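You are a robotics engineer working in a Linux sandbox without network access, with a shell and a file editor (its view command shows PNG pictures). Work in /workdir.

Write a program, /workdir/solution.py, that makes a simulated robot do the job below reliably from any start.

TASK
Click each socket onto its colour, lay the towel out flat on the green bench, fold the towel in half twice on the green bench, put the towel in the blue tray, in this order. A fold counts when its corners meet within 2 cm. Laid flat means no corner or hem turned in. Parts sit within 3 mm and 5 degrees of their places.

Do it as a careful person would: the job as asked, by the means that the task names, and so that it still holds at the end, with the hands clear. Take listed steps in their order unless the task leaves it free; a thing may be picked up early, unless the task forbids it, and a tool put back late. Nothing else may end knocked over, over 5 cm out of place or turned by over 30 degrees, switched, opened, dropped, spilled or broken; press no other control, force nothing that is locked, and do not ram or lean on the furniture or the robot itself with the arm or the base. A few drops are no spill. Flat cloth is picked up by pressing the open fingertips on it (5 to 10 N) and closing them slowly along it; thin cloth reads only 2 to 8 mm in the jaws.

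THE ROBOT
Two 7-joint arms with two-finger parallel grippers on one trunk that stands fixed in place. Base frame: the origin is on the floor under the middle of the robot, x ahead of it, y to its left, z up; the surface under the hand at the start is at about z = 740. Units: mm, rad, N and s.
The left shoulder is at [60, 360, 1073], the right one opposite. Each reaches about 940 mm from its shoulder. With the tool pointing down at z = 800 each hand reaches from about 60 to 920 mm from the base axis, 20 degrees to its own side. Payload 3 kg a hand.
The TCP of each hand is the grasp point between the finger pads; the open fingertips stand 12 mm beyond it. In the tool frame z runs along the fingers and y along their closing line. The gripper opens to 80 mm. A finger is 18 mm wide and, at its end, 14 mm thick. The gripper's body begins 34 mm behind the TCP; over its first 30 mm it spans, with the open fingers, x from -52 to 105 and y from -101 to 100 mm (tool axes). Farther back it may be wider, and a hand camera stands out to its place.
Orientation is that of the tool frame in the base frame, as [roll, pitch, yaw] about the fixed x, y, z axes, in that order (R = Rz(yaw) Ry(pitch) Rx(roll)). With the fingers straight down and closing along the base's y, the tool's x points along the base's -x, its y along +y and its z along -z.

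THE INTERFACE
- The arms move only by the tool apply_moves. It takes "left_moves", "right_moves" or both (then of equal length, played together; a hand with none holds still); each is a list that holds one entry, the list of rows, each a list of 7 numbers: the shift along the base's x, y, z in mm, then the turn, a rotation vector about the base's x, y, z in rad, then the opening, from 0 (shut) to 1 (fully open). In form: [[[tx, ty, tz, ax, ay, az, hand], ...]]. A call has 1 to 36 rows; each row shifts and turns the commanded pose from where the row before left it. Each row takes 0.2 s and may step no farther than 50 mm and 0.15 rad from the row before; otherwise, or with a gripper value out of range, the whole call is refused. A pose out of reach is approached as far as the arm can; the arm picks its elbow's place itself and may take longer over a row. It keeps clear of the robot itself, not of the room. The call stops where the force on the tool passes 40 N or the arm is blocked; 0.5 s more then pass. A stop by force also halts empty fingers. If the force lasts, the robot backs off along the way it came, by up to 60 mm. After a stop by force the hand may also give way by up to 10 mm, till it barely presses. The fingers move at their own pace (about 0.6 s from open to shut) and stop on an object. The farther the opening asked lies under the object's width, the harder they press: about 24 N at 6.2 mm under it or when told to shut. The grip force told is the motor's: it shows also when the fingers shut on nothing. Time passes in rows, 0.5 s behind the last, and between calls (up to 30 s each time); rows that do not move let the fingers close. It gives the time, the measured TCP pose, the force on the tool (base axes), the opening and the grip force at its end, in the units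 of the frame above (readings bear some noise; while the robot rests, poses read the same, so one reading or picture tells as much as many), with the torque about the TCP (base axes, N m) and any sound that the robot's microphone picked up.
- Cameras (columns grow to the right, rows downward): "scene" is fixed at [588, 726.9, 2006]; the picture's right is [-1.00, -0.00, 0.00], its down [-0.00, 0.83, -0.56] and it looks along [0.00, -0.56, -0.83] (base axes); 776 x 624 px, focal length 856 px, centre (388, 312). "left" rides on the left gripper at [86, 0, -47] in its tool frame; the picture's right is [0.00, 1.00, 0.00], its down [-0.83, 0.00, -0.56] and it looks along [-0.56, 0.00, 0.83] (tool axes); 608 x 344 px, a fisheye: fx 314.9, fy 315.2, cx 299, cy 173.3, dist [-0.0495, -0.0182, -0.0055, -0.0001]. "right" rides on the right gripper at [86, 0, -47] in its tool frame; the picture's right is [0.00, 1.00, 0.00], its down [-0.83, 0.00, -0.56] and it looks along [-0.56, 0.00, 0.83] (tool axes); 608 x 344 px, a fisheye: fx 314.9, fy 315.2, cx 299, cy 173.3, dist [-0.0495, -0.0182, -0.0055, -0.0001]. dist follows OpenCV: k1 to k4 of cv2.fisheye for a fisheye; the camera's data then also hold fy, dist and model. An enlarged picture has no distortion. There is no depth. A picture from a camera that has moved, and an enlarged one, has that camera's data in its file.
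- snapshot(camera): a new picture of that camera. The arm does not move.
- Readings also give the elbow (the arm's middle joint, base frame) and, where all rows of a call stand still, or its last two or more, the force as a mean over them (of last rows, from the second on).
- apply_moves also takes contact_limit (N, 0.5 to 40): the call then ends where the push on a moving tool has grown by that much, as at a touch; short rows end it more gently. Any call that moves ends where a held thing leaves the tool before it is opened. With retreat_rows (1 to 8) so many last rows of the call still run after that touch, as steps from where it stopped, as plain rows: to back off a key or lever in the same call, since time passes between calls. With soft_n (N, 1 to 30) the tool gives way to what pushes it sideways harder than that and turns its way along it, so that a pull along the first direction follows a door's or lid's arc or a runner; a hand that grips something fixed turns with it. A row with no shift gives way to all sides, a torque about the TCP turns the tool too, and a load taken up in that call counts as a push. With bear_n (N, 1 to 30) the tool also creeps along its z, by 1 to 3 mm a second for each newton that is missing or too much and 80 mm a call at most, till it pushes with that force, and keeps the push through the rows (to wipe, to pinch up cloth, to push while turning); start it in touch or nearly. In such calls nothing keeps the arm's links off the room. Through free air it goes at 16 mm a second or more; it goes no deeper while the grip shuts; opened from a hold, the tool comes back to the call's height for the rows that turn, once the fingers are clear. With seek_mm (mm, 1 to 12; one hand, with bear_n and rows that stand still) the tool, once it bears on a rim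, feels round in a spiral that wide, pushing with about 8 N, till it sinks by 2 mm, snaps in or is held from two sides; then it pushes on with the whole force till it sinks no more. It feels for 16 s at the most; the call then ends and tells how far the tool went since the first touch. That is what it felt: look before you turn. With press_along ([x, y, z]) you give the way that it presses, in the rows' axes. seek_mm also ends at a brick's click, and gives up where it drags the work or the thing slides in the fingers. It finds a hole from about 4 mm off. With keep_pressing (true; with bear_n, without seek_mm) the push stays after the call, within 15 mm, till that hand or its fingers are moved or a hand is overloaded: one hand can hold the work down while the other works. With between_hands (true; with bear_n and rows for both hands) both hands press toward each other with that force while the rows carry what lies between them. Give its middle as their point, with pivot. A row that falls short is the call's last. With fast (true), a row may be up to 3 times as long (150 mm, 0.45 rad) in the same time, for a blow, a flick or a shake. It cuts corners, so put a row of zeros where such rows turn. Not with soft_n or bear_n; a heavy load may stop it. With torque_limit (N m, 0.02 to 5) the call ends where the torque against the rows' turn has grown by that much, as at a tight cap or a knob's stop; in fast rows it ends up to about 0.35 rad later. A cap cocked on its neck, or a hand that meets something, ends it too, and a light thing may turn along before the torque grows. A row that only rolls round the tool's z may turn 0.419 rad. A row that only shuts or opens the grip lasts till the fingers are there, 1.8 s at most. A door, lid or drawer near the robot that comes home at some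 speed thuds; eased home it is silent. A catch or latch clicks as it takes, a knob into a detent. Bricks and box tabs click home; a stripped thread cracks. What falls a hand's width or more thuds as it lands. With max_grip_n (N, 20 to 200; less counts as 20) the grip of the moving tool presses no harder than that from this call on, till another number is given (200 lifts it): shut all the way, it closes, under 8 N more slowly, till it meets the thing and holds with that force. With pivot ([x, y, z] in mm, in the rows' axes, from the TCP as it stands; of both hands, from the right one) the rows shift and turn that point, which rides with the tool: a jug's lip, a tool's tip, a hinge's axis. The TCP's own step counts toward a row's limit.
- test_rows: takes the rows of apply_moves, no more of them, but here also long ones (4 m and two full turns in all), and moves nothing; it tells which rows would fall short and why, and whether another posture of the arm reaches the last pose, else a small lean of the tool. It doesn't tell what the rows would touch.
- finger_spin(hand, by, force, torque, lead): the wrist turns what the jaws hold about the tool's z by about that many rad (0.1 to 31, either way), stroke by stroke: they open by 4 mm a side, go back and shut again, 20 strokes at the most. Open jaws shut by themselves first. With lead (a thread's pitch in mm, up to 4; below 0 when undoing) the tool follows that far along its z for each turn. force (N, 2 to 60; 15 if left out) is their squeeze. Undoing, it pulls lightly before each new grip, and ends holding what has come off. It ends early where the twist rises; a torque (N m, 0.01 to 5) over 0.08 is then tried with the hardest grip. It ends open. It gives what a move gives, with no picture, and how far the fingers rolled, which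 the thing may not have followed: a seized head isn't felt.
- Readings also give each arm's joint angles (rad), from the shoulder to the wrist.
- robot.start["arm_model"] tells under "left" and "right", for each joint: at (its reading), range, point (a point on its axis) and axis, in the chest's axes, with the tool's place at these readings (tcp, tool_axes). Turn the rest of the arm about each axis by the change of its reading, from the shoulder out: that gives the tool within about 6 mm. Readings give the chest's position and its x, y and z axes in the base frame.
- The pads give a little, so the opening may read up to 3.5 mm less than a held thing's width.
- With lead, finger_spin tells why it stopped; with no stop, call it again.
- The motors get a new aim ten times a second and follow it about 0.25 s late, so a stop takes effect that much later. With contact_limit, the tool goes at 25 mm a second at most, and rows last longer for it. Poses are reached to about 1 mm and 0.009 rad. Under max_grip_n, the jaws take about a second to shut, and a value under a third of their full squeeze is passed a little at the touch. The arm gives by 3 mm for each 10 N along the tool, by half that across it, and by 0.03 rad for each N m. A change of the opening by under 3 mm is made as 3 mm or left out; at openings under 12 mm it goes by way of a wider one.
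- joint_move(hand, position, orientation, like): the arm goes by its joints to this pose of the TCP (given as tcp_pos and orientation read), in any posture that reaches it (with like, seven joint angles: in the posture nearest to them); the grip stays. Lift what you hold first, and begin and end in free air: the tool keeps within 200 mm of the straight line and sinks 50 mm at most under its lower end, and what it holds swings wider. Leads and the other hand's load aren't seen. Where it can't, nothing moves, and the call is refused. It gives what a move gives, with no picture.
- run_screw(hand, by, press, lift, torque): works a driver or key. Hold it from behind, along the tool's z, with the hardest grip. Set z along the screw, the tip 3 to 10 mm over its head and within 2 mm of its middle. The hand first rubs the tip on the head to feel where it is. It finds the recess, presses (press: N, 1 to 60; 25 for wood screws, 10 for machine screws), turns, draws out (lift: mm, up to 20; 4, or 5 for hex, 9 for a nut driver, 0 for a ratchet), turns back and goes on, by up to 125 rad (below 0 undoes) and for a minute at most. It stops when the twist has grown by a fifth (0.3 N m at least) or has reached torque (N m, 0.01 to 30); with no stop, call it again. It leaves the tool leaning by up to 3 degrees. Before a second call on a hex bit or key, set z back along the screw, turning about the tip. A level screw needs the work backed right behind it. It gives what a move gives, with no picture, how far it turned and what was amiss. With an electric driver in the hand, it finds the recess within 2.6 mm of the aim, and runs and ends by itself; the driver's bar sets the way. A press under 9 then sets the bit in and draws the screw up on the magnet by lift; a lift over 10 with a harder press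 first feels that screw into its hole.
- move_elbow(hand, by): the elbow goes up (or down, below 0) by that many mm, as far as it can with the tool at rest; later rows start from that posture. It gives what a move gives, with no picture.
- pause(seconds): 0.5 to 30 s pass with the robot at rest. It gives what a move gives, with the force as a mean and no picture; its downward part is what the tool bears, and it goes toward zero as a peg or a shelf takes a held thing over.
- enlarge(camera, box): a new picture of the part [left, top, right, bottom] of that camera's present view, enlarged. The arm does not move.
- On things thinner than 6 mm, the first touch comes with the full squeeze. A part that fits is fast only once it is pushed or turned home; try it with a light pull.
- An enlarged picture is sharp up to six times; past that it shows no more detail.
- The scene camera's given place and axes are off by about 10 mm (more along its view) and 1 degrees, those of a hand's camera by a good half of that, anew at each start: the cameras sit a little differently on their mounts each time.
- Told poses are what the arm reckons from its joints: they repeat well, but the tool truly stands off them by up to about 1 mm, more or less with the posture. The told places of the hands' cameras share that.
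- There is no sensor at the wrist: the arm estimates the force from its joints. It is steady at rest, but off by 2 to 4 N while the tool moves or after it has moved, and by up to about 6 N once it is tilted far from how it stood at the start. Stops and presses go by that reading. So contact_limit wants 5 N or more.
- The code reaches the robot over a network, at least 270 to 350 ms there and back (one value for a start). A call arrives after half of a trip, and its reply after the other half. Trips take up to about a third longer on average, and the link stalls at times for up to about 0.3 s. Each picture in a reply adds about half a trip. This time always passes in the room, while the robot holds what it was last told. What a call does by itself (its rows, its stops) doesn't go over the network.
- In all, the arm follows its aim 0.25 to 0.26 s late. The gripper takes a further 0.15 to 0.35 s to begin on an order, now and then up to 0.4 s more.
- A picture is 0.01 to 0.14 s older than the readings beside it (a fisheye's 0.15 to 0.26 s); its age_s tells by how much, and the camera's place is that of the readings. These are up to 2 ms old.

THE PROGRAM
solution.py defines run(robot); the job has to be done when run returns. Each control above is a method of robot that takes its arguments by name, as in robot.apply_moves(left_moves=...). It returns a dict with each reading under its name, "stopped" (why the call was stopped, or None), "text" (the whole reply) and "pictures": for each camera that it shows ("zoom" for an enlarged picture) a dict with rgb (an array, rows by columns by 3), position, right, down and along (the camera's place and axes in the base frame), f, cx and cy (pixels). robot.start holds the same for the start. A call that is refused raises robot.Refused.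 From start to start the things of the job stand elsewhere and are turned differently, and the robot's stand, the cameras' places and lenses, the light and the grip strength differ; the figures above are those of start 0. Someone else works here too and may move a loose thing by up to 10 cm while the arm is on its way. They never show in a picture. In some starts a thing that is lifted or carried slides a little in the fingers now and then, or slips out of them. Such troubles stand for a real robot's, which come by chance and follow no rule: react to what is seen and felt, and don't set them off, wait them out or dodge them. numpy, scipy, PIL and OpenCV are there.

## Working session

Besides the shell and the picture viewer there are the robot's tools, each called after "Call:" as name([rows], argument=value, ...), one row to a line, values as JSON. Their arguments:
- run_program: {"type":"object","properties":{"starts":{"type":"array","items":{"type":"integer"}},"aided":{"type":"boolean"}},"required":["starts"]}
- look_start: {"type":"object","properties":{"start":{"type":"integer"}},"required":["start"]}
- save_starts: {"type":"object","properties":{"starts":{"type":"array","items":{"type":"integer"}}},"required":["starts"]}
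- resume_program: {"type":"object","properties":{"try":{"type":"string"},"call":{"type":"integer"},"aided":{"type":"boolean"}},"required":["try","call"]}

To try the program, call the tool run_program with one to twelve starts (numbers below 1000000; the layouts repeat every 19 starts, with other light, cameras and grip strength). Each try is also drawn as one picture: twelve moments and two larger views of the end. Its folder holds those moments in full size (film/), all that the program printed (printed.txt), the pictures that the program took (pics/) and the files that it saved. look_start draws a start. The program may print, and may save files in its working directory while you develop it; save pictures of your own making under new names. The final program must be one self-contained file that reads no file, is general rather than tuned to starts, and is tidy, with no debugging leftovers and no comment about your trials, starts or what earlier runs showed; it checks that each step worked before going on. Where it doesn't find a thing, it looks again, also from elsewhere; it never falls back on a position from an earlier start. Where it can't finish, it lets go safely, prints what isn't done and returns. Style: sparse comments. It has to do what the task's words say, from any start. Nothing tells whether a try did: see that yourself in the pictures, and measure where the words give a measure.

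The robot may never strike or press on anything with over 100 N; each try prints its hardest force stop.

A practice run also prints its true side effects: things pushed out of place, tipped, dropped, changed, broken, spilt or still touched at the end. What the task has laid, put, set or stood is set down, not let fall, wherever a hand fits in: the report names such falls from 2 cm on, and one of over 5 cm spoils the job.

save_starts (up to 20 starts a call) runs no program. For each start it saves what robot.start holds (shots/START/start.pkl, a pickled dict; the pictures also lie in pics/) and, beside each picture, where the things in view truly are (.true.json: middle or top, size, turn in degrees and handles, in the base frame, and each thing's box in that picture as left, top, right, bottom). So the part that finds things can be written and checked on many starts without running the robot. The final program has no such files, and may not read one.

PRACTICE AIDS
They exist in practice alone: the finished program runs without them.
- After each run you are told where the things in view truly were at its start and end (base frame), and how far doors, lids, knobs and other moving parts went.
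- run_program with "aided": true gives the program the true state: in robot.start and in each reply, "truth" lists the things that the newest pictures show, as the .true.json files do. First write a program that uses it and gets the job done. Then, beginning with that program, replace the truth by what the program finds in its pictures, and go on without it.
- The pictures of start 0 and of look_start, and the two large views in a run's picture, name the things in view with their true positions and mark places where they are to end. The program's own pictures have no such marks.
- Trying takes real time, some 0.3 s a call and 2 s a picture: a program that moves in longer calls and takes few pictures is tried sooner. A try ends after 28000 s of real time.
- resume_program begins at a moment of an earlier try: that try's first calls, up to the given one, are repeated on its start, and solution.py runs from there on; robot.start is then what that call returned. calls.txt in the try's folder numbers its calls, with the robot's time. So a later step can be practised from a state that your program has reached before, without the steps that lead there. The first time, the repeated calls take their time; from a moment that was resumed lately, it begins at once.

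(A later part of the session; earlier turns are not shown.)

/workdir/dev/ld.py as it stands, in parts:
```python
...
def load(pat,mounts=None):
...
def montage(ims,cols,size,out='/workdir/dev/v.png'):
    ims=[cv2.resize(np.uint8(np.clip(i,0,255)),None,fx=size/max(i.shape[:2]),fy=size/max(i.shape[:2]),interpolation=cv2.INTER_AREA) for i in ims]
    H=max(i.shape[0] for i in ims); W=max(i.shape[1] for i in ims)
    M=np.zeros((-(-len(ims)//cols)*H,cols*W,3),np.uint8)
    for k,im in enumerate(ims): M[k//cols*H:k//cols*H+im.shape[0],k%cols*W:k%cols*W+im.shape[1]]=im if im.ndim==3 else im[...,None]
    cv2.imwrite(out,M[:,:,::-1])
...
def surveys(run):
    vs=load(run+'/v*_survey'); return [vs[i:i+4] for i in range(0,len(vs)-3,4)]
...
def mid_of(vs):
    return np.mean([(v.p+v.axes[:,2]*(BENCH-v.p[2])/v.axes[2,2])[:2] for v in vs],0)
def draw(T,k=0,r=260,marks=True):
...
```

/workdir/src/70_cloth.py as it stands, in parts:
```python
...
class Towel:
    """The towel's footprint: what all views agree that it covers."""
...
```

```bash
cd /workdir; cat > dev/tab.py <<'EOF'
import sys,re,glob
for f in sorted(glob.glob('/workdir/runs/%s_start*/log.txt'%sys.argv[1])):
    print('==',f.split('/')[-2]); line=''
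    for l in open(f):
        w=l.split()
        if l.startswith('STATE'): line+=' -> %s top%s'%(w[3],w[5][1:3])
        elif l.startswith('sides'): print(line,w[1].replace('.0','')); line=''
        elif l.startswith('##'): line+=' '.join(w[1:]).replace('None','-').replace('True','c').replace('False','n')
        elif l.startswith('pinched'): line+=' '+' '.join(w[1:]).replace('0 ',' ').replace('0)',')')
        elif l.startswith('taut'): line+=' T'+w[1][:3]+('!' if '0.00' in w[2]+w[3] else '')
        elif l.startswith(('NO PLAN','Traceback','real')) or (l.startswith('TROUBLE') and 'missed' not in l): line+=' '+l.strip()[:60]
    print(line)
EOF
python3 dev/tab.py 016
```

```text
== 016_start12
 -> 0.29 top05 [115,117,217,155]
diag28 0 drag 10 - 3 n c 1 (2.0 0.0) -> 0.31 top00 [132,130,219,157]
diag28 0 drag 10 - 3 n c 1 (7.0 0.0) -> 0.32 top97 [128,139,220,162]
diag38 0 drag 25 - 3 n c -1 (2.2 2.2) T219 -> 0.63 top77 [125,225,285,270]
diag38 4 drag 10 0 3 n c 1 (6.2 2.2) T241 -> 0.69 top73 [188,235,371,283]
diag28 0 back 10 - 2 n c -1 (7.2 2.4) T447 -> 0.36 top72 [214,318,311,255]
diag38 4 back 25 3 2 c n 1 (2.2 3.2) T271 -> 0.82 top63 [318,287,323,349]
x24 4 back 25 3 2 c n 1 (2.4 0.0) -> 0.84 top63 [321,286,326,361]
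 NO PLAN -> 0.84 top63 [321,286,326,361]
diag38 4 back 25 3 2 c n 1 (2.0 4.0) T283 -> 0.87 top76 [319,282,347,363]
x15 4 drag 25 0 - c n -1 (1.6 2.4) T361 -> 0.92 top59 [329,251,372,359]
diag20 4 drag 10 3 2 c n 1 (0.0 2.4) -> 0.92 top59 [332,255,366,362]
diag20 0 back 25 3 2 c n 1 (0.0 2.4) -> 0.92 top58 [332,258,365,367]
diag38 4 drag 10 3 2 c n 1 (0.0 2.6) -> 0.92 top58 [333,259,359,357]
diag38 4 back 25 3 2 c n 1 (2.2 2.8) T299 -> 0.93 top58 [338,325,339,352]
 real time 1214.72
== 016_start13
 -> 0.26 top13 [121,152,186,127]
tip 4 drag 25 - 3 n c 1 (2.4 2.9) T451 -> 0.48 top77 [240,309,327,292]
diag38 4 back 25 2 - c n -1 (2.6 3.2) T312 -> 0.75 top70 [290,343,300,232]
x15 0 drag 10 2 1 c c 1 (1.9 2.5) T338 -> 0.91 top58 [331,356,346,348]
diag28 4 back 10 2 1 n n 1 (2.5 0.0) -> 0.90 top58 [327,349,342,352]
x15 4 drag 10 2 1 n c 1 (2.6 2.8) T344 -> 0.94 top60 [319,364,351,371]
y24 4 drag 10 2 1 n n 1 (2.0 0.0) -> 0.92 top59 [327,347,362,370]
tip 0 back 25 2 1 c c 1 (2.1 2.8) T340 -> 0.94 top60 [321,348,323,372]
x15 4 drag 25 3 0 n n -1 (2.8 2.3) T349 -> 0.86 top64 [311,365,310,347]
x24 4 back 10 2 1 n n 1 (2.1 0.0) -> 0.88 top58 [298,368,306,355]
tip 0 back 10 2 1 n c 1 (5.1 2.9) T332 -> 0.91 top56 [309,355,313,369]
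diag28 4 back 10 3 0 n n -1 (0.0 2.4) -> 0.91 top56 [311,363,332,364]
y24 4 back 10 3 0 n n -1 (0.0 0.0) -> 0.92 top55 [318,363,330,367]
diag38 0 drag 25 2 1 n n 1 (2.5 0.0) -> 0.90 top55 [310,360,320,370]
diag38 0 drag 25 2 1 c n 1 (2.5 0.0) -> 0.90 top53 [311,357,322,371]
 real time 1055.03
== 016_start15
 -> 0.25 top10 [129,115,236,137]
diag28 4 drag 25 2 3 c c -1 (2.5 2.2) T318 -> 0.82 top71 [301,361,327,265]
x24 4 drag 10 1 2 c n -1 (1.8 10.4) T335 -> 0.91 top59 [286,317,286,367]
diag28 0 drag 25 - 2 n c 1 (2.2 2.2) T481 -> 0.50 top54 [353,366,362,371]
tip 4 drag 10 3 2 n n -1 (2.9 3.2) T312 -> 0.50 top56 [355,348,339,362]
diag38 0 back 25 0 1 n n -1 TROUBLE a hand did not get through: out of reach -> 0.50 top56 [355,348,339,362]
diag38 4 back 10 0 1 n n -1 TROUBLE a hand did not get through: out of reach -> 0.50 top56 [355,348,339,362]
diag28 4 drag 25 1 2 n n -1 (0.0 12.2) -> 0.50 top60 [356,361,356,358]
diag38 4 drag 10 0 3 n n -1 TROUBLE a hand did not get through: out of reach -> 0.50 top60 [356,361,356,358]
diag38 4 back 25 1 2 n n -1 (3.6 4.7) T290 -> 0.84 top69 [321,346,316,371]
diag28 4 drag 10 0 3 n c 1 (2.5 0.0) -> 0.84 top66 [323,354,332,360]
diag28 0 drag 25 0 3 n c 1 (2.2 0.0) -> 0.87 top64 [330,356,344,351]
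diag38 4 drag 25 0 3 n c 1 (2.5 0.0) -> 0.89 top63 [325,362,357,349]
diag38 4 back 10 0 3 n c 1 (2.5 2.2) T268 -> 0.81 top74 [299,289,316,355]
x24 0 back 10 0 3 c c 1 (1.4 2.5) T317 -> 0.95 top54 [355,367,349,350]
 real time 1080.07
== 016_start17
 -> 0.25 top13 [124,115,219,126]
diag38 0 drag 10 - 3 n c 1 (4.6 2.8) T348 -> 0.38 top89 [262,55,339,333]
diag38 0 drag 25 0 3 c n -1 (2.0 2.8) T277 -> 0.63 top84 [362,138,362,285]
diag38 0 back 25 1 0 c c -1 (6.8 7.6) T491! -> 0.27 top89 [293,318,96,74]
 NO PLAN -> 0.27 top89 [293,318,96,74]
 NO PLAN -> 0.27 top89 [293,318,96,74]
 NO PLAN -> 0.27 top89 [293,318,96,74]
 NO PLAN -> 0.27 top89 [293,318,96,74]
 NO PLAN -> 0.27 top89 [293,318,96,74]
 NO PLAN -> 0.27 top89 [293,318,96,74]
 NO PLAN -> 0.27 top89 [293,318,96,74]
 NO PLAN -> 0.27 top89 [293,318,96,74]
 NO PLAN -> 0.27 top89 [293,318,96,74]
 NO PLAN -> 0.27 top89 [293,318,96,74]
 NO PLAN -> 0.27 top89 [293,318,96,74]
 real time 695.20
== 016_start4
 -> 0.25 top04 [113,101,205,123]
diag28 0 drag 25 2 3 n c -1 (3.3 0.0) -> 0.27 top97 [105,122,244,130]
diag28 4 back 10 2 3 n c -1 (2.4 2.4) T320! -> 0.29 top84 [163,340,284,78]
tip 4 drag 25 2 - n n -1 (3.0 2.7) T370 -> 0.83 top64 [351,315,316,280]
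diag20 4 drag 25 - 0 n c 1 TROUBLE a hand did not get through: stopped in row 15 (right -> 0.83 top64 [351,315,316,280]
diag28 0 drag 25 - 0 n c 1 TROUBLE a hand did not get through: stopped in row 15 (right -> 0.83 top64 [351,315,316,280]
diag38 0 back 25 - 0 n c 1 (0.0 2.7) -> 0.82 top62 [347,314,320,280]
tip 0 back 10 2 0 n n -1 TROUBLE a hand did not get through: stopped in row 18 (right -> 0.82 top62 [347,315,320,280]
tip 0 drag 25 - 0 n n 1 TROUBLE a hand did not get through: stopped in row 18 (right -> 0.82 top62 [347,315,320,280]
diag28 0 back 10 - 0 n n 1 (0.0 2.4) -> 0.83 top62 [346,316,321,280]
tip 4 back 10 - 0 n n -1 TROUBLE a hand did not get through: stopped in row 18 (right -> 0.83 top61 [346,316,320,281]
diag38 4 drag 10 2 - n n 1 (2.4 0.0) -> 0.82 top61 [349,317,310,290]
diag38 4 drag 10 2 - n n 1 (2.4 0.0) -> 0.82 top61 [350,311,315,290]
tip 4 back 25 - 0 n n 1 TROUBLE a hand did not get through: stopped in row 18 (right -> 0.82 top61 [350,311,315,290]
tip 0 back 10 - 0 n n 1 TROUBLE a hand did not get through: stopped in row 1 (right  -> 0.82 top61 [350,311,315,290]
 real time 726.20
== 016_start8
 -> 0.25 top09 [103,108,236,137]
diag38 0 back 25 2 3 n c -1 (3.5 2.1) T283 -> 0.37 top3. [263,135,219,324]
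 NO PLAN -> 0.37 top3. [263,135,219,324]
 NO PLAN -> 0.37 top3. [263,135,219,324]
 NO PLAN -> 0.37 top3. [263,135,219,324]
 NO PLAN -> 0.37 top3. [263,135,219,324]
 NO PLAN -> 0.37 top3. [263,135,219,324]
 NO PLAN -> 0.37 top3. [263,135,219,324]
 NO PLAN -> 0.37 top3. [263,135,219,324]
 NO PLAN -> 0.37 top3. [263,135,219,324]
 NO PLAN -> 0.37 top3. [263,135,219,324]
 NO PLAN -> 0.37 top3. [263,135,219,324]
 NO PLAN -> 0.37 top3. [263,135,219,324]
 NO PLAN -> 0.37 top3. [263,135,219,324]
 NO PLAN -> 0.37 top3. [263,135,219,324]
 real time 537.60
== 016_start9
 -> 0.22 top15 [115,112,193,115]
diag28 4 drag 25 - 3 n c 1 (1.6 0.0) -> 0.23 top03 [116,120,212,119]
tip 4 drag 10 - - n n 1 (1.9 2.5) T466 -> 0.62 top67 [231,344,368,310]
diag38 4 drag 10 2 3 c c -1 (2.5 2.5) T304 -> 0.93 top58 [372,367,352,324]
tip 4 back 10 1 0 c n 1 (2.5 5.3) T336 -> 0.87 top60 [345,340,370,280]
y24 4 drag 25 2 3 c c -1 (9.0 1.6) T307 -> 0.88 top74 [319,306,339,305]
diag28 0 back 25 2 3 c c -1 (2.5 0.0) -> 0.88 top75 [319,307,352,309]
tip 4 drag 10 2 3 c c -1 (1.9 2.5) T334 -> 0.93 top53 [370,319,358,327]
y24 0 back 25 2 3 n n -1 (2.2 0.0) -> 0.90 top59 [368,328,339,333]
 NO PLAN -> 0.90 top59 [368,328,339,333]
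diag38 0 back 10 2 3 c c -1 (2.5 2.2) T286 -> 0.91 top60 [370,315,339,323]
tip 0 drag 10 1 0 n n 1 (2.8 1.9) T344 -> 0.92 top58 [356,327,373,330]
tip 4 back 25 2 3 c c -1 (1.9 1.9) T339 -> 0.92 top56 [371,311,356,319]
y24 4 back 25 2 3 n n -1 (2.5 1.9) T306 -> 0.89 top62 [372,318,321,302]
diag20 4 drag 25 1 0 n n 1 (0.0 2.2) -> 0.92 top55 [359,330,343,312]
 real time 1174.19
```

```bash
cd /workdir; python3 - <<'EOF'
exec(open('/workdir/dev/ld.py').read())
ims=[]
for s,ks in ((13,(3,5,7,8)),(9,(3,7,11,12)),(15,(2,3,14))):
    S=surveys(f'016_start{s}')
    for k in ks:
        T=Towel(S[k],mid_of(S[k])); im=draw(T,r=230,marks=False); cv2.putText(im,f'{s}/{k}',(5,20),0,.7,(255,255,255),2); ims.append(im)
ims.append(load('016_start8/v*peek')[0].img)
montage(ims,4,420)
EOF
grep -A14 "^##" runs/016_start8/log.txt | tail -10 | cut -c1-150; grep -m1 -B1 "passed its\|stopped in row 15" runs/016_start4/log.txt | cut -c1-250;  grep -A9 "^## diag38 0 back" runs/016_start17/log.txt | cut -c1-150
```

```text
pinched (3.50 2.10)
  #54 t=107 10  (l [455.2,-7.7,1120.6] (1 2 -1) 3.20 44) (r [456.2,-239.2,1122.5] (-2 2 -1) 2.10 38)  
  #55 t=110 26 {'contact_limit': 5} (l [456.2,17.6,1121.7] (-2 0 -2) 3.20 44) (r [456.5,-266.0,1122.5] (1 0 -3) 2.10 38) stopped in row 7 (left hand):
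taut 283.60 (3.20 2.10)
  #56 t=112 6  (l [707.0,5.2,1125.2] (-2 0 -1) 3.20 44) (r [707.9,-253.8,1124.1] (-1 1 0) 2.10 38)  
  #57 v023_peek scene
hang [[677.0,-111.0,814.0],[748.0,33.0,1018.0],[666.0,40.0,1042.0],[684.0,-278.0,1131.0]] 0.17 1131.00
  #58 t=118 21  (l [281.6,5.3,761.6] (-1 0 2) 3.20 44) (r [280.8,-253.5,762.2] (0 3 0) 2.20 39)  
  #59 t=119 2 {'contact_limit': 9} (l [281.1,5.4,756.6] (-3 0 3) 3.20 44) (r [280.7,-253.4,755.7] (1 -1 1) 2.20 39)  
  #60 t=123 8  (l [281.7,5.0,757.1] (-1 0 2) 48.10 0) (r [280.7,-253.4,755.8] (1 -1 1) 48.40 0)  
## diag20 4 drag 25 None 0 False True 1
  #102 t=228 15  (l [701.7,12.4,781.2] (0 -1 -1) 30.00 0) (r [628.3,-319.9,782.0] (-1 1 4) 30.30 1) stopped in row 15 (right hand): the force on the tool passed its limit at 40 N (the readings are from after the stop); the commanded pose is now the m
## diag38 0 back 25 1 0 True True -1
  #87 t=194 27  (l [648.9,86.0,767.3] (-1 0 0) 47.80 0) (r [341.3,75.7,766.4] (-1 0 1) 48.00 0)  
  #88 t=195 3 {'contact_limit': 9} (l [648.7,85.5,755.3] (0 1 2) 47.80 0) (r [341.7,77.6,754.5] (0 0 1) 48.00 0)  
  #89 t=204 10 {'bear_n': 6} (l [646.3,84.2,753.7] (-5 0 6) 6.80 8) (r [344.1,78.4,754.4] (6 0 6) 7.60 5)  
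()
  #90 t=206 4  (l [646.3,84.2,753.7] (-5 1 6) 6.80 7) (r [344.1,78.4,754.4] (5 0 6) 7.60 5)  
pinched (6.80 7.60)
  #91 t=207 14  (l [650.0,86.2,839.5] (-2 0 0) 2.60 28) (r [339.6,74.4,835.9] (0 0 0) 0.00 16) stopped in row 3 (right hand): the held thing left the 
  #92 t=216 36 {'contact_limit': 5} (l [603.7,129.9,942.9] (-1 0 1) 2.60 28) (r [404.7,-54.5,939.9] (-2 0 0) 0.00 16)  
  #93 t=224 36 {'contact_limit': 5} (l [556.8,172.8,1047.0] (0 -1 -1) 2.60 28) (r [468.9,-184.5,1044.4] (-1 1 0) 0.00 16)  
```

View /workdir/dev/v.png

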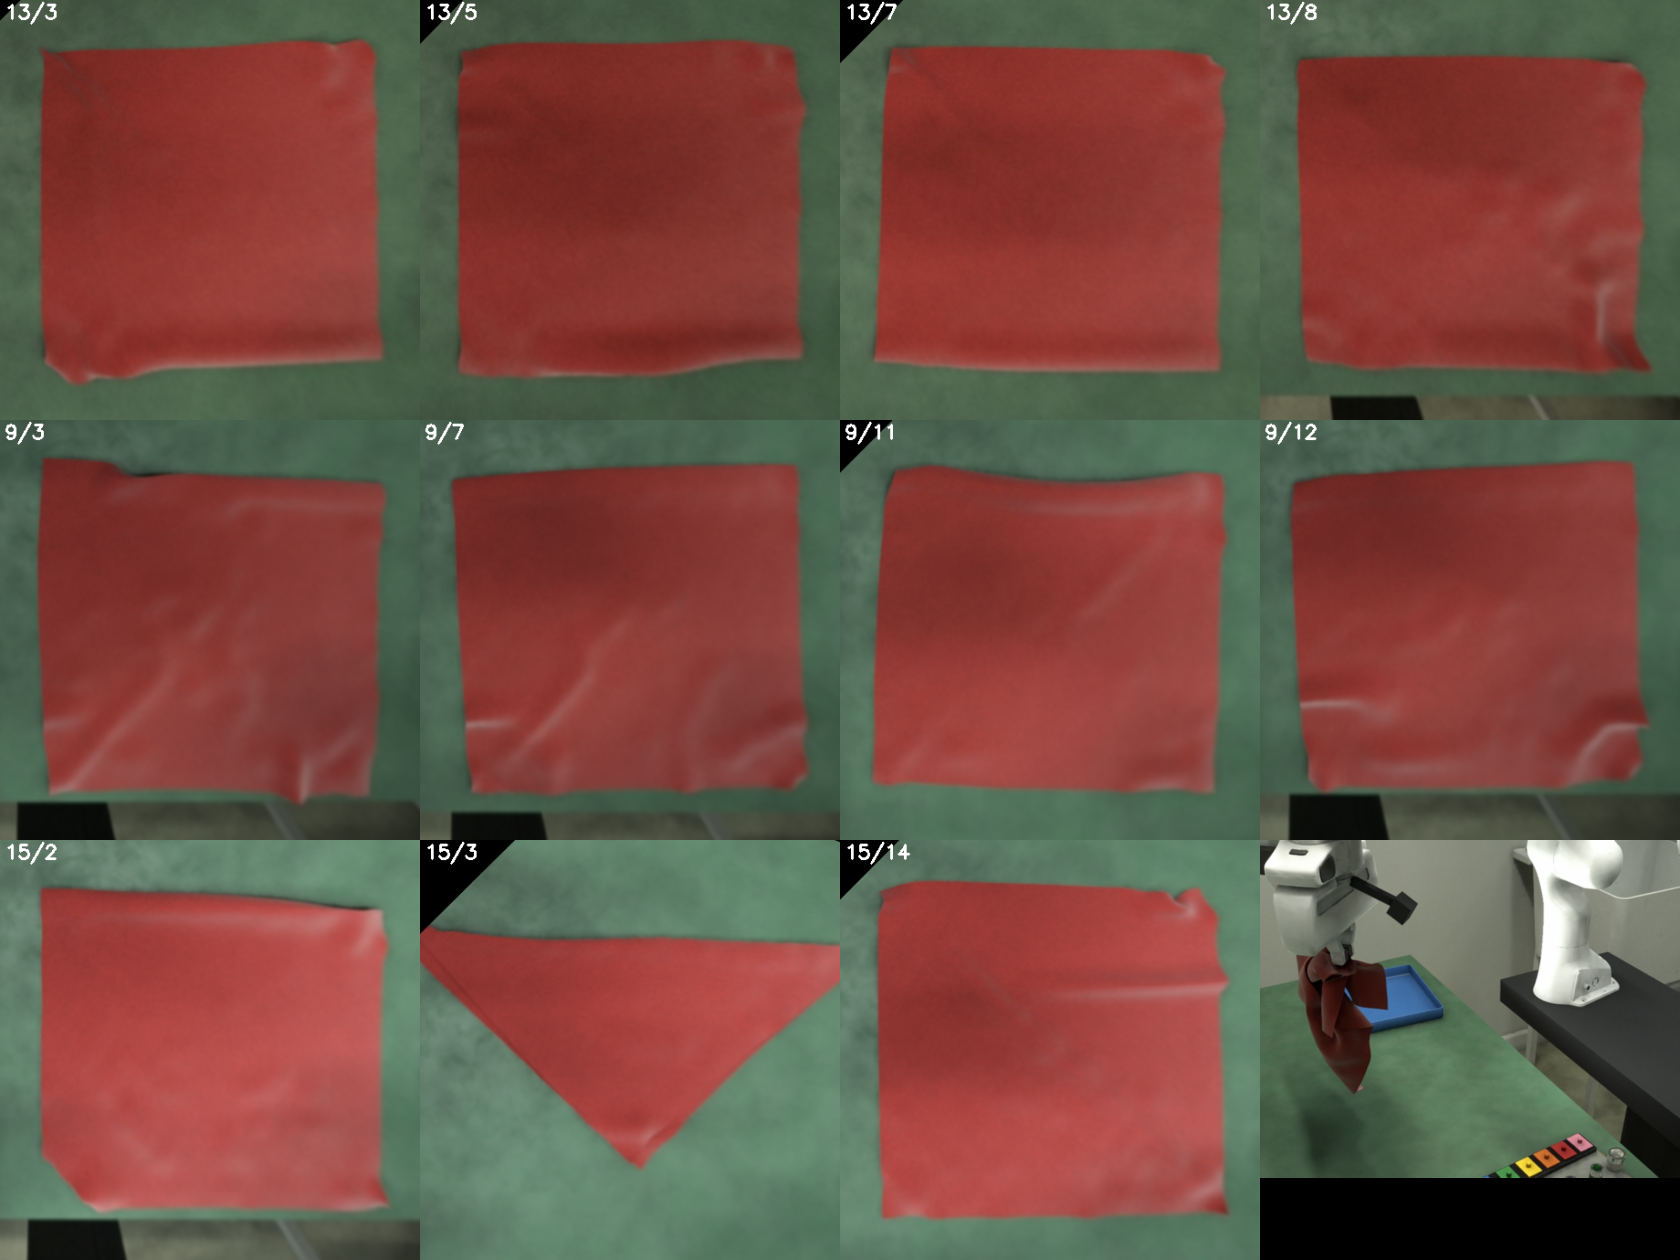

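```bash
cd /workdir; ls; ls src dev; wc -l src/*; cat src/10_head.py src/20_view.py
```

```text
dev
pics
runs
shots
solution.py
src
start0
dev:
base.py
build.sh
cal.pkl
hooks.py
layouts.py
ld.py
lg.sh
m0.png
m1.png
m2.png
m3.png
m4.png
mont.py
socks.pkl
state.py
sum.sh
t.py
tab.py
v.png
x1.py
x2.py
x3.py
x4.py
x5.py
x_core.py
xc.py
xr.py

src:
10_head.py
20_view.py
30_rail.py
40_sockets.py
50_arms.py
60_socket_job.py
70_cloth.py
80_towel_job.py
   85 src/10_head.py
  168 src/20_view.py
  157 src/30_rail.py
  138 src/40_sockets.py
  180 src/50_arms.py
  415 src/60_socket_job.py
   62 src/70_cloth.py
  174 src/80_towel_job.py
 1379 total
"""Clicks the sockets onto their rail, then spreads the towel, folds it twice and lays it in the tray.

Units are mm, rad and N in the robot's base frame.
"""
from itertools import islice, permutations, product

import cv2
import numpy as np
from scipy.ndimage import gaussian_filter1d, minimum_filter1d
from scipy.optimize import least_squares
from scipy.spatial.transform import Rotation

HANDS = ("left", "right")
SIDE = {"left": 1, "right": -1}
BENCH = 740.0
UP = np.array([0.0, 0.0, 1.0])
DOWN = np.diag([-1.0, 1.0, -1.0])
SQUARE = np.array([[1.0, 1], [-1, 1], [-1, -1], [1, -1]])


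class Trouble(Exception):
    """A step did not work out; it may be tried again."""


def rot(vector):
    return Rotation.from_rotvec(vector).as_matrix()


def rotvec(matrix):
    return Rotation.from_matrix(matrix).as_rotvec()


def tool(yaw=0.0, pitch=0.0):
    """Fingers down, turned by yaw; a positive pitch lifts the camera."""
    return rot([0, 0, yaw]) @ rot([0, pitch, 0]) @ DOWN


def norm(v):
    return float(np.linalg.norm(v))


def unit(v):
    v = np.asarray(v, float)
    return v / (np.linalg.norm(v, axis=-1, keepdims=True) + 1e-12)


def at(xy, z):
    return np.array([xy[0], xy[1], z], float)


def heading(v):
    return float(np.arctan2(v[1], v[0]))


def way(angle):
    return np.array([np.cos(angle), np.sin(angle)])


def across(v):
    return np.array([-v[1], v[0]])


def wrap(angle):
    return (angle + np.pi) % (2 * np.pi) - np.pi


def frame_along(z, x=(1.0, 0.0, 0.0)):
    """A frame with the given z axis whose x axis is as near to x as can be."""
    z = unit(z)
    y = np.cross(z, x)
    if norm(y) < 1e-6:
        y = np.cross(z, [0, 1.0, 0])
    y = unit(y)
    return np.column_stack([np.cross(y, z), y, z])


def turn_between(a, b):
    """The least turn, as a rotation vector, that takes direction a to direction b."""
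    return unit(np.cross(a, b)) * np.arccos(np.clip(a @ b, -1, 1))


def box_corners(low, high):
    return np.array([[x, y, z] for x in (low[0], high[0]) for y in (low[1], high[1]) for z in (low[2], high[2])], float)


# ---------------------------------------------------------------- pictures

COLOURS = ("pink", "red", "orange", "yellow", "green", "blue", "purple", "white")
HUES = ((347, 16, 0.18, 0.72), (3, 12, 0.55, 9), (24, 12, 0.58, 9), (48, 14, 0.55, 9),
        (122, 30, 0.42, 9), (218, 24, 0.35, 9), (272, 32, 0.2, 9))


def ramp(x, low, high):
    return np.clip((x - low) / (high - low), 0, 1)


def hue_sat_val(rgb):
    hsv = cv2.cvtColor(np.asarray(rgb, np.float32).reshape(-1, 1, 3) / 255, cv2.COLOR_RGB2HSV)
    return np.moveaxis(hsv.reshape(np.shape(rgb)), -1, 0)


def likeness(rgb, colour):
    """How well pixels match one of COLOURS, from 0 to 1."""
    hue, sat, val = hue_sat_val(rgb)
    if COLOURS[colour] == "white":
        return ramp(sat, 0.3, 0.2) * ramp(val, 0.15, 0.3)
    middle, spread, palest, deepest = HUES[colour]
    off = np.abs((hue - middle + 180) % 360 - 180)
    return (ramp(off, spread, spread / 2) * ramp(sat, palest - 0.06, palest + 0.06)
            * ramp(sat, deepest + 0.06, deepest - 0.06) * ramp(val, 0.05, 0.1))


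def blur(image, sigma):
    return cv2.GaussianBlur(np.asarray(image, np.float32), (0, 0), sigma)


def disc(radius):
    return cv2.getStructuringElement(cv2.MORPH_ELLIPSE, (2 * int(radius) + 1,) * 2)


def lattice(reach, step):
    line = np.arange(-reach, reach + step / 2, step)
    return np.stack(np.meshgrid(line, line, [0.0]), -1).reshape(-1, 3)


def camera_pose(picture):
    return np.array(picture["position"], float), np.column_stack([picture["right"], picture["down"], picture["along"]])


class View:
    """A picture without distortion; mount is the camera's error as a shift and a turn in its own axes."""

    def __init__(self, picture, camera, mount):
        self.camera = camera
        self.img = blur(picture["rgb"], 0.8)
        self.told = camera_pose(picture)
        self.f = picture["f"]
        self.centre = np.array([picture["cx"], picture["cy"]]) - 0.5
        self.free = np.ones(self.img.shape[:2], np.float32)
        self.fields = {}
        self.set_mount(mount)

    def set_mount(self, mount):
        p, axes = self.told
        self.p, self.axes = p + axes @ mount[:3], axes @ rot(mount[3:])

    def project(self, points):
        q = (np.asarray(points, float) - self.p) @ self.axes
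        return self.centre + self.f * q[..., :2] / np.maximum(q[..., 2:], 1e-3)

    def scale(self, point):
        """Pixels per mm at a point."""
        return self.f / max((point - self.p) @ self.axes[:, 2], 20.0)

    def hide(self, points):
        """Leaves out the part of the picture that a convex thing covers."""
        uv = np.clip(self.project(points), -9999, 9999).astype(np.int32)
        cv2.fillConvexPoly(self.free, cv2.convexHull(uv), 0)

    def sample(self, uv, image=None):
        image = self.img if image is None else image
        flat = np.clip(uv.reshape(-1, 2), -9, 9999).astype(np.float32)
        grid = np.resize(flat, (-(-len(flat) // 1024), 1024, 2))
        out = cv2.remap(image, grid, None, cv2.INTER_LINEAR)
        return out.reshape((-1,) + image.shape[2:])[:len(flat)].reshape(uv.shape[:-1] + image.shape[2:])

    def sees(self, points):
        return self.sample(self.project(points), self.free)

    def flatten(self, grid, z):
        """The picture laid onto a level plane, and where that plane is in view."""
        uv = self.project(grid.points(z))
        return self.sample(uv), self.sample(uv, self.free)

    def edge_field(self, sigma):
        """The way of the edges at each pixel (as a doubled angle), whatever their contrast."""
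        sigma = max(round(2 * sigma) / 2, 0.5)
        if sigma not in self.fields:
            self.fields[sigma] = blur(edge_ways(blur(self.img, 0.3 + sigma / 3)), sigma) * self.free[..., None]
        return self.fields[sigma]


def edge_ways(image):
    gx, gy = (cv2.Sobel(image, cv2.CV_32F, *d, scale=0.125) for d in ((1, 0), (0, 1)))
    xx, yy, xy = (gx * gx).sum(2), (gy * gy).sum(2), (gx * gy).sum(2)
    return np.dstack([xx - yy, 2 * xy]) / (xx + yy + 12)[..., None]


class Grid:
    """A map of a rectangle of the bench: rows run along x, columns along y."""

    def __init__(self, low, high, cell):
        self.low, self.cell = np.array(low[:2], float), cell
        self.xy = np.stack(np.meshgrid(*(np.arange(a, b, cell) for a, b in zip(low[:2], high[:2])), indexing="ij"), -1)
        self.shape = self.xy.shape[:2]

    def points(self, z):
        return np.dstack([self.xy, np.full(self.shape, z)])

    def pixel(self, xy):
        return ((np.asarray(xy)[..., :2] - self.low) / self.cell)[..., ::-1]

    def place(self, pixel):
        return self.low + np.asarray(pixel, float)[..., ::-1] * self.cell

    def paint(self, outline):
        mask = np.zeros(self.shape, np.uint8)
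        cv2.fillPoly(mask, [np.round(self.pixel(outline)).astype(np.int32)], 1)
        return mask > 0

    def peaks(self, score, count, apart):
        score, found = score.copy(), []
        while len(found) < count and score.max() > 0:
            found.append(self.xy[np.unravel_index(score.argmax(), self.shape)])
            score[np.linalg.norm(self.xy - found[-1], axis=2) < apart] = 0
        return found

    def find_rectangle(self, evidence, half, headings):
        """The middle and heading of the rectangle with the most evidence in it and the least round it."""
        reach = int(np.hypot(*half) / self.cell + 8)
        around = Grid([-reach * self.cell] * 2, [(reach + 0.5) * self.cell] * 2, self.cell)
        best = (-np.inf, None, 0.0)
        for angle in headings:
            out = (np.abs(around.xy @ np.column_stack([way(angle), across(way(angle))])) - half).max(2)
            kernel = np.clip(-out / self.cell, -1, 1) * (out < 15) * np.where(out > -15, 1, 0.2)
            score = cv2.filter2D(np.float32(evidence), -1, np.float32(kernel / np.abs(kernel).sum()), borderType=0)
            if score.max() > best[0]:
                best = (score.max(), self.xy[np.unravel_index(score.argmax(), self.shape)], angle)
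        return Rectangle(best[1], best[2], half), best[0]


class Rectangle:
    def __init__(self, middle, angle, half):
        self.middle, self.angle, self.half = np.array(middle, float), angle, np.array(half, float)
        self.axes = np.column_stack([way(angle), across(way(angle))])

    def outline(self, margin=0.0):
        return self.middle + SQUARE * (self.half + margin) @ self.axes.T

    def rim(self, z):
        corners = self.outline()
        return np.array([at(xy, z) for xy in np.linspace(corners, np.roll(corners, 1, 0), 50).reshape(-1, 2)])

    def outside(self, xy):
        """How far points lie outside; negative within."""
        return (np.abs((np.asarray(xy)[..., :2] - self.middle) @ self.axes) - self.half).max(-1)


def bench_likeness(rgb):
    hue, sat, val = hue_sat_val(rgb)
    return ramp(np.abs(hue - 128), 55, 42) * ramp(sat, 0.12, 0.2) * ramp(val, 0.04, 0.08)
```

```bash
cd /workdir; cat src/50_arms.py
```

```text
# ---------------------------------------------------------------- the arms

def bearing(hand, p):
    return heading([p[0] - 60, p[1] - 360 * SIDE[hand]])


def wrist_angle(hand, p, yaw):
    """The yaw as the wrist would turn to it, and how far that is from the middle of its range."""
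    middle = bearing(hand, p) - 0.785 * SIDE[hand]
    return middle + wrap(yaw - middle), abs(wrap(yaw - middle))


def lean_and_yaw(hand, p, axes):
    lean = turn_between(-UP, axes[:, 2])
    return np.r_[lean, wrist_angle(hand, p, heading(-(rot(-lean) @ axes)[:, 0]))[0]]


def skeleton(hand, p, axes):
    """Balls (x, y, z, radius) that stand for an arm with its elbow up, and how far its wrist is from its shoulder."""
    shoulder = np.array([60.0, 360 * SIDE[hand], 1073])
    flange = p - 207 * axes[:, 2]
    wrist = flange + 88 * unit(np.cross(axes[:, 2], np.cross(shoulder - flange, axes[:, 2])))
    span = norm(wrist - shoulder)
    along = np.clip((span ** 2 + 327 ** 2 - 393 ** 2) / (2 * span), -327, 327)
    frame = frame_along(wrist - shoulder, UP)
    elbow = shoulder + frame @ [np.sqrt(327 ** 2 - along ** 2), 0, along]
    limbs = ((p + axes @ [0, -75, -65], p + axes @ [0, 75, -65], 32), (p, p + axes @ [85, 0, -80], 30),
             (p - 130 * axes[:, 2], p - 230 * axes[:, 2], 55), (flange, wrist, 62), (wrist, elbow, 72), (elbow, shoulder, 70))
    return np.concatenate([np.c_[np.linspace(a, b, 8), [radius] * 8] for a, b, radius in limbs]), span


def in_reach(hand, p, axes):
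    return 228 < skeleton(hand, p, axes)[1] < 703


def arms_apart(poses):
    """The least distance between the arms at these poses."""
    a, b = (skeleton(hand, *poses[hand][:2])[0] for hand in HANDS)
    return (np.linalg.norm(a[:, None, :3] - b[:, :3], axis=2) - a[:, 3:] - b[:, 3]).min()


def clearance(p, axes, opening, obstacles):
    """The least distance of the gripper from the bench and from a cloud of points."""
    gap = opening / 2
    boxes = np.array([[[-9, gap, -20], [9, gap + 15, 12.5]], [[-13, gap, -34], [13, gap + 30, -17]],
                      [[-24, 0, -150], [24, 102, -34]], [[-52, 0, -150], [-24, 50, -49]],
                      [[24, 0, -150], [96, 30, -50]], [[24, 0, -150], [106, 30, -62]]])
    local = (obstacles - p) @ axes
    local[:, 1] = np.abs(local[:, 1])
    outside = np.maximum(np.maximum(boxes[:, :1] - local, local - boxes[:, 1:]), 0)
    corners = np.concatenate([box_corners(low * [1, 0, 1] - high * [0, 1, 0], high) for low, high in boxes])
    return min(np.linalg.norm(outside, axis=2).min(initial=99), (p + corners @ axes.T)[:, 2].min() - BENCH + 3)


class Arms:
    """Both arms and the cameras. A goal is (position, axes, opening in mm); None or nothing keeps what is."""

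    def __init__(self, robot):
        self.robot, self.now = robot, robot.start
        self.opening = {hand: min(80.0, self.width(hand)) for hand in HANDS}
        self.mounts = {camera: np.zeros(6) for camera in ("scene",) + HANDS}
        self.eyes = {}
        for hand in HANDS:
            p, axes = self.pose(hand)
            eye, eye_axes = camera_pose(robot.start["pictures"][hand])
            self.eyes[hand] = (axes.T @ (eye - p), axes.T @ eye_axes)

    def pose(self, hand):
        return self.tcp(hand), Rotation.from_euler("xyz", self.now[hand + "_orientation"]).as_matrix()

    def tcp(self, hand):
        return np.array(self.now[hand + "_tcp_pos"], float)

    def width(self, hand):
        return self.now[hand + "_gripper_width"]

    def plan(self, goals, step):
        goals = {hand: g if isinstance(g, list) else [g] for hand, g in goals.items()}
        state = {hand: (*self.pose(hand), self.opening[hand]) for hand in goals}
        rows = {hand: [] for hand in goals}
        for legs in zip(*goals.values()):
            spans, count = {}, 1
            for hand, leg in zip(goals, legs):
                old = state[hand]
                new = state[hand] = tuple(o if n is None else n for o, n in zip(old, (*leg, None, None)))
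                a, b = lean_and_yaw(hand, *old[:2]), lean_and_yaw(hand, *new[:2])
                spans[hand] = (new[0] - old[0], a, b)
                count = max(count, norm(new[0] - old[0]) / step, (norm(b[:3] - a[:3]) + abs(b[3] - a[3])) / 0.14)
            count = int(np.ceil(count))
            for hand, (shift, a, b) in spans.items():
                turns = [rot(q[:3]) @ tool(q[3]) for q in np.linspace(a, b, count + 1)]
                rows[hand] += [[*shift / count, *rotvec(s @ r.T), state[hand][2] / 80] for r, s in zip(turns, turns[1:])]
        return rows

    def play(self, rows, **options):
        """Plays the rows; gives the reason if they were stopped."""
        for first in range(0, len(next(iter(rows.values()))), 36):
            part = {hand: [[float(x) for x in row] for row in r[first:first + 36]] for hand, r in rows.items()}
            self.now = self.robot.apply_moves(**{hand + "_moves": [r] for hand, r in part.items()}, **options)
            self.opening.update({hand: 80 * r[-1][6] for hand, r in part.items()})
            if self.now["stopped"]:
                return self.now["stopped"]
        return None

    def move(self, goals, step=45.0, **options):
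        return self.play(self.plan(goals, step), **options)

    def go(self, hand, *goals, step=45.0):
        """A move of one hand that has to arrive."""
        self.travel({hand: list(goals)}, step)

    def travel(self, goals, step=45.0):
        ends = {hand: [goal[0] for goal in legs if goal[0] is not None][-1] for hand, legs in goals.items()}
        for _ in range(2):
            stopped = self.move(goals, step)
            miss = max(norm(self.tcp(hand) - end) for hand, end in ends.items())
            if stopped or miss < 3 or miss > 20:
                break
            goals = {hand: (end,) for hand, end in ends.items()}
        if stopped or miss > 6:
            raise Trouble(f"a hand did not get through: {stopped or 'out of reach'}")

    def grip(self, hands, openings, **options):
        return self.play({hand: [[0] * 6 + [o / 80] for o in openings] for hand in hands}, **options)

    def wait(self, seconds):
        self.now = self.robot.pause(seconds=seconds)

    def reaches(self, hand, *goals):
        """Whether the last goal is in reach by way of the others."""
        steps = np.array(self.plan({hand: list(goals)}, 45.0)[hand])
        rows = []
        for part in np.array_split(steps, min(len(steps), 36)):
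            turn = np.linalg.multi_dot([np.eye(3)] + [rot(row[3:6]) for row in part[::-1]])
            rows.append([float(x) for x in (*part[:, :3].sum(0), *rotvec(turn), 1)])
        try:
            return "would fall short" not in self.robot.test_rows(**{hand + "_moves": [rows]})["text"]
        except self.robot.Refused:
            return False

    def rise(self, hand, z):
        if self.tcp(hand)[2] < z:
            self.move({hand: (at(self.tcp(hand), z),)})

    def park(self, *hands):
        """Takes hands up and aside, out of each other's way."""
        self.move({hand: [(at(self.tcp(hand), max(self.tcp(hand)[2], BENCH + 150)),),
                          (at((400, 560 * SIDE[hand]), BENCH + 330), tool(), 80)] for hand in hands})

    def viewpoint(self, hand, point, yaw, pitch, distance):
        """The pose from which the hand's camera looks straight at a point."""
        axes = tool(yaw, pitch)
        eye, eye_axes = self.eyes[hand]
        return point - axes @ (eye + distance * eye_axes[:, 2]), axes

    def look(self, camera, point, radius):
        """An enlarged picture of a ball round a point, with the fingers marked as hiding what is behind them."""
        picture = self.robot.start["pictures"][camera]
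        eye, eye_axes = camera_pose(picture)
        if camera in HANDS:
            p, axes = self.pose(camera)
            eye, eye_axes = p + axes @ self.eyes[camera][0], axes @ self.eyes[camera][1]
        q = (point - eye) @ eye_axes
        off = np.arctan2(norm(q[:2]), q[2])
        off = off * (1 + picture["dist"][0] * off ** 2) if camera in HANDS else np.tan(off)
        size = np.array(picture["rgb"].shape[1::-1])
        half = picture["f"] * np.arctan2(radius, norm(q))
        middle = np.clip([picture["cx"], picture["cy"]] + picture["f"] * off * unit(q[:2]), 10, size - 10)
        box = np.r_[np.maximum(middle - half, 0), np.minimum(middle + half, size)]
        reply = self.robot.enlarge(camera=camera, box=[int(b) for b in box])
        view = View(reply["pictures"]["zoom"], camera, self.mounts[camera])
        if camera in HANDS:
            gap, margin = self.width(camera) / 2, 0.5 if self.mounts[camera].any() else 6.0
            finger = np.r_[box_corners([-9 - margin, gap - margin, -20], [9 + margin, gap + 15 + margin, 12 + margin]),
                           box_corners([-14, gap + 10, -40], [14, gap + 36, -34])]
            for side in (1, -1):
                view.hide(p + finger * [1, side, 1] @ axes.T)
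        return view
```

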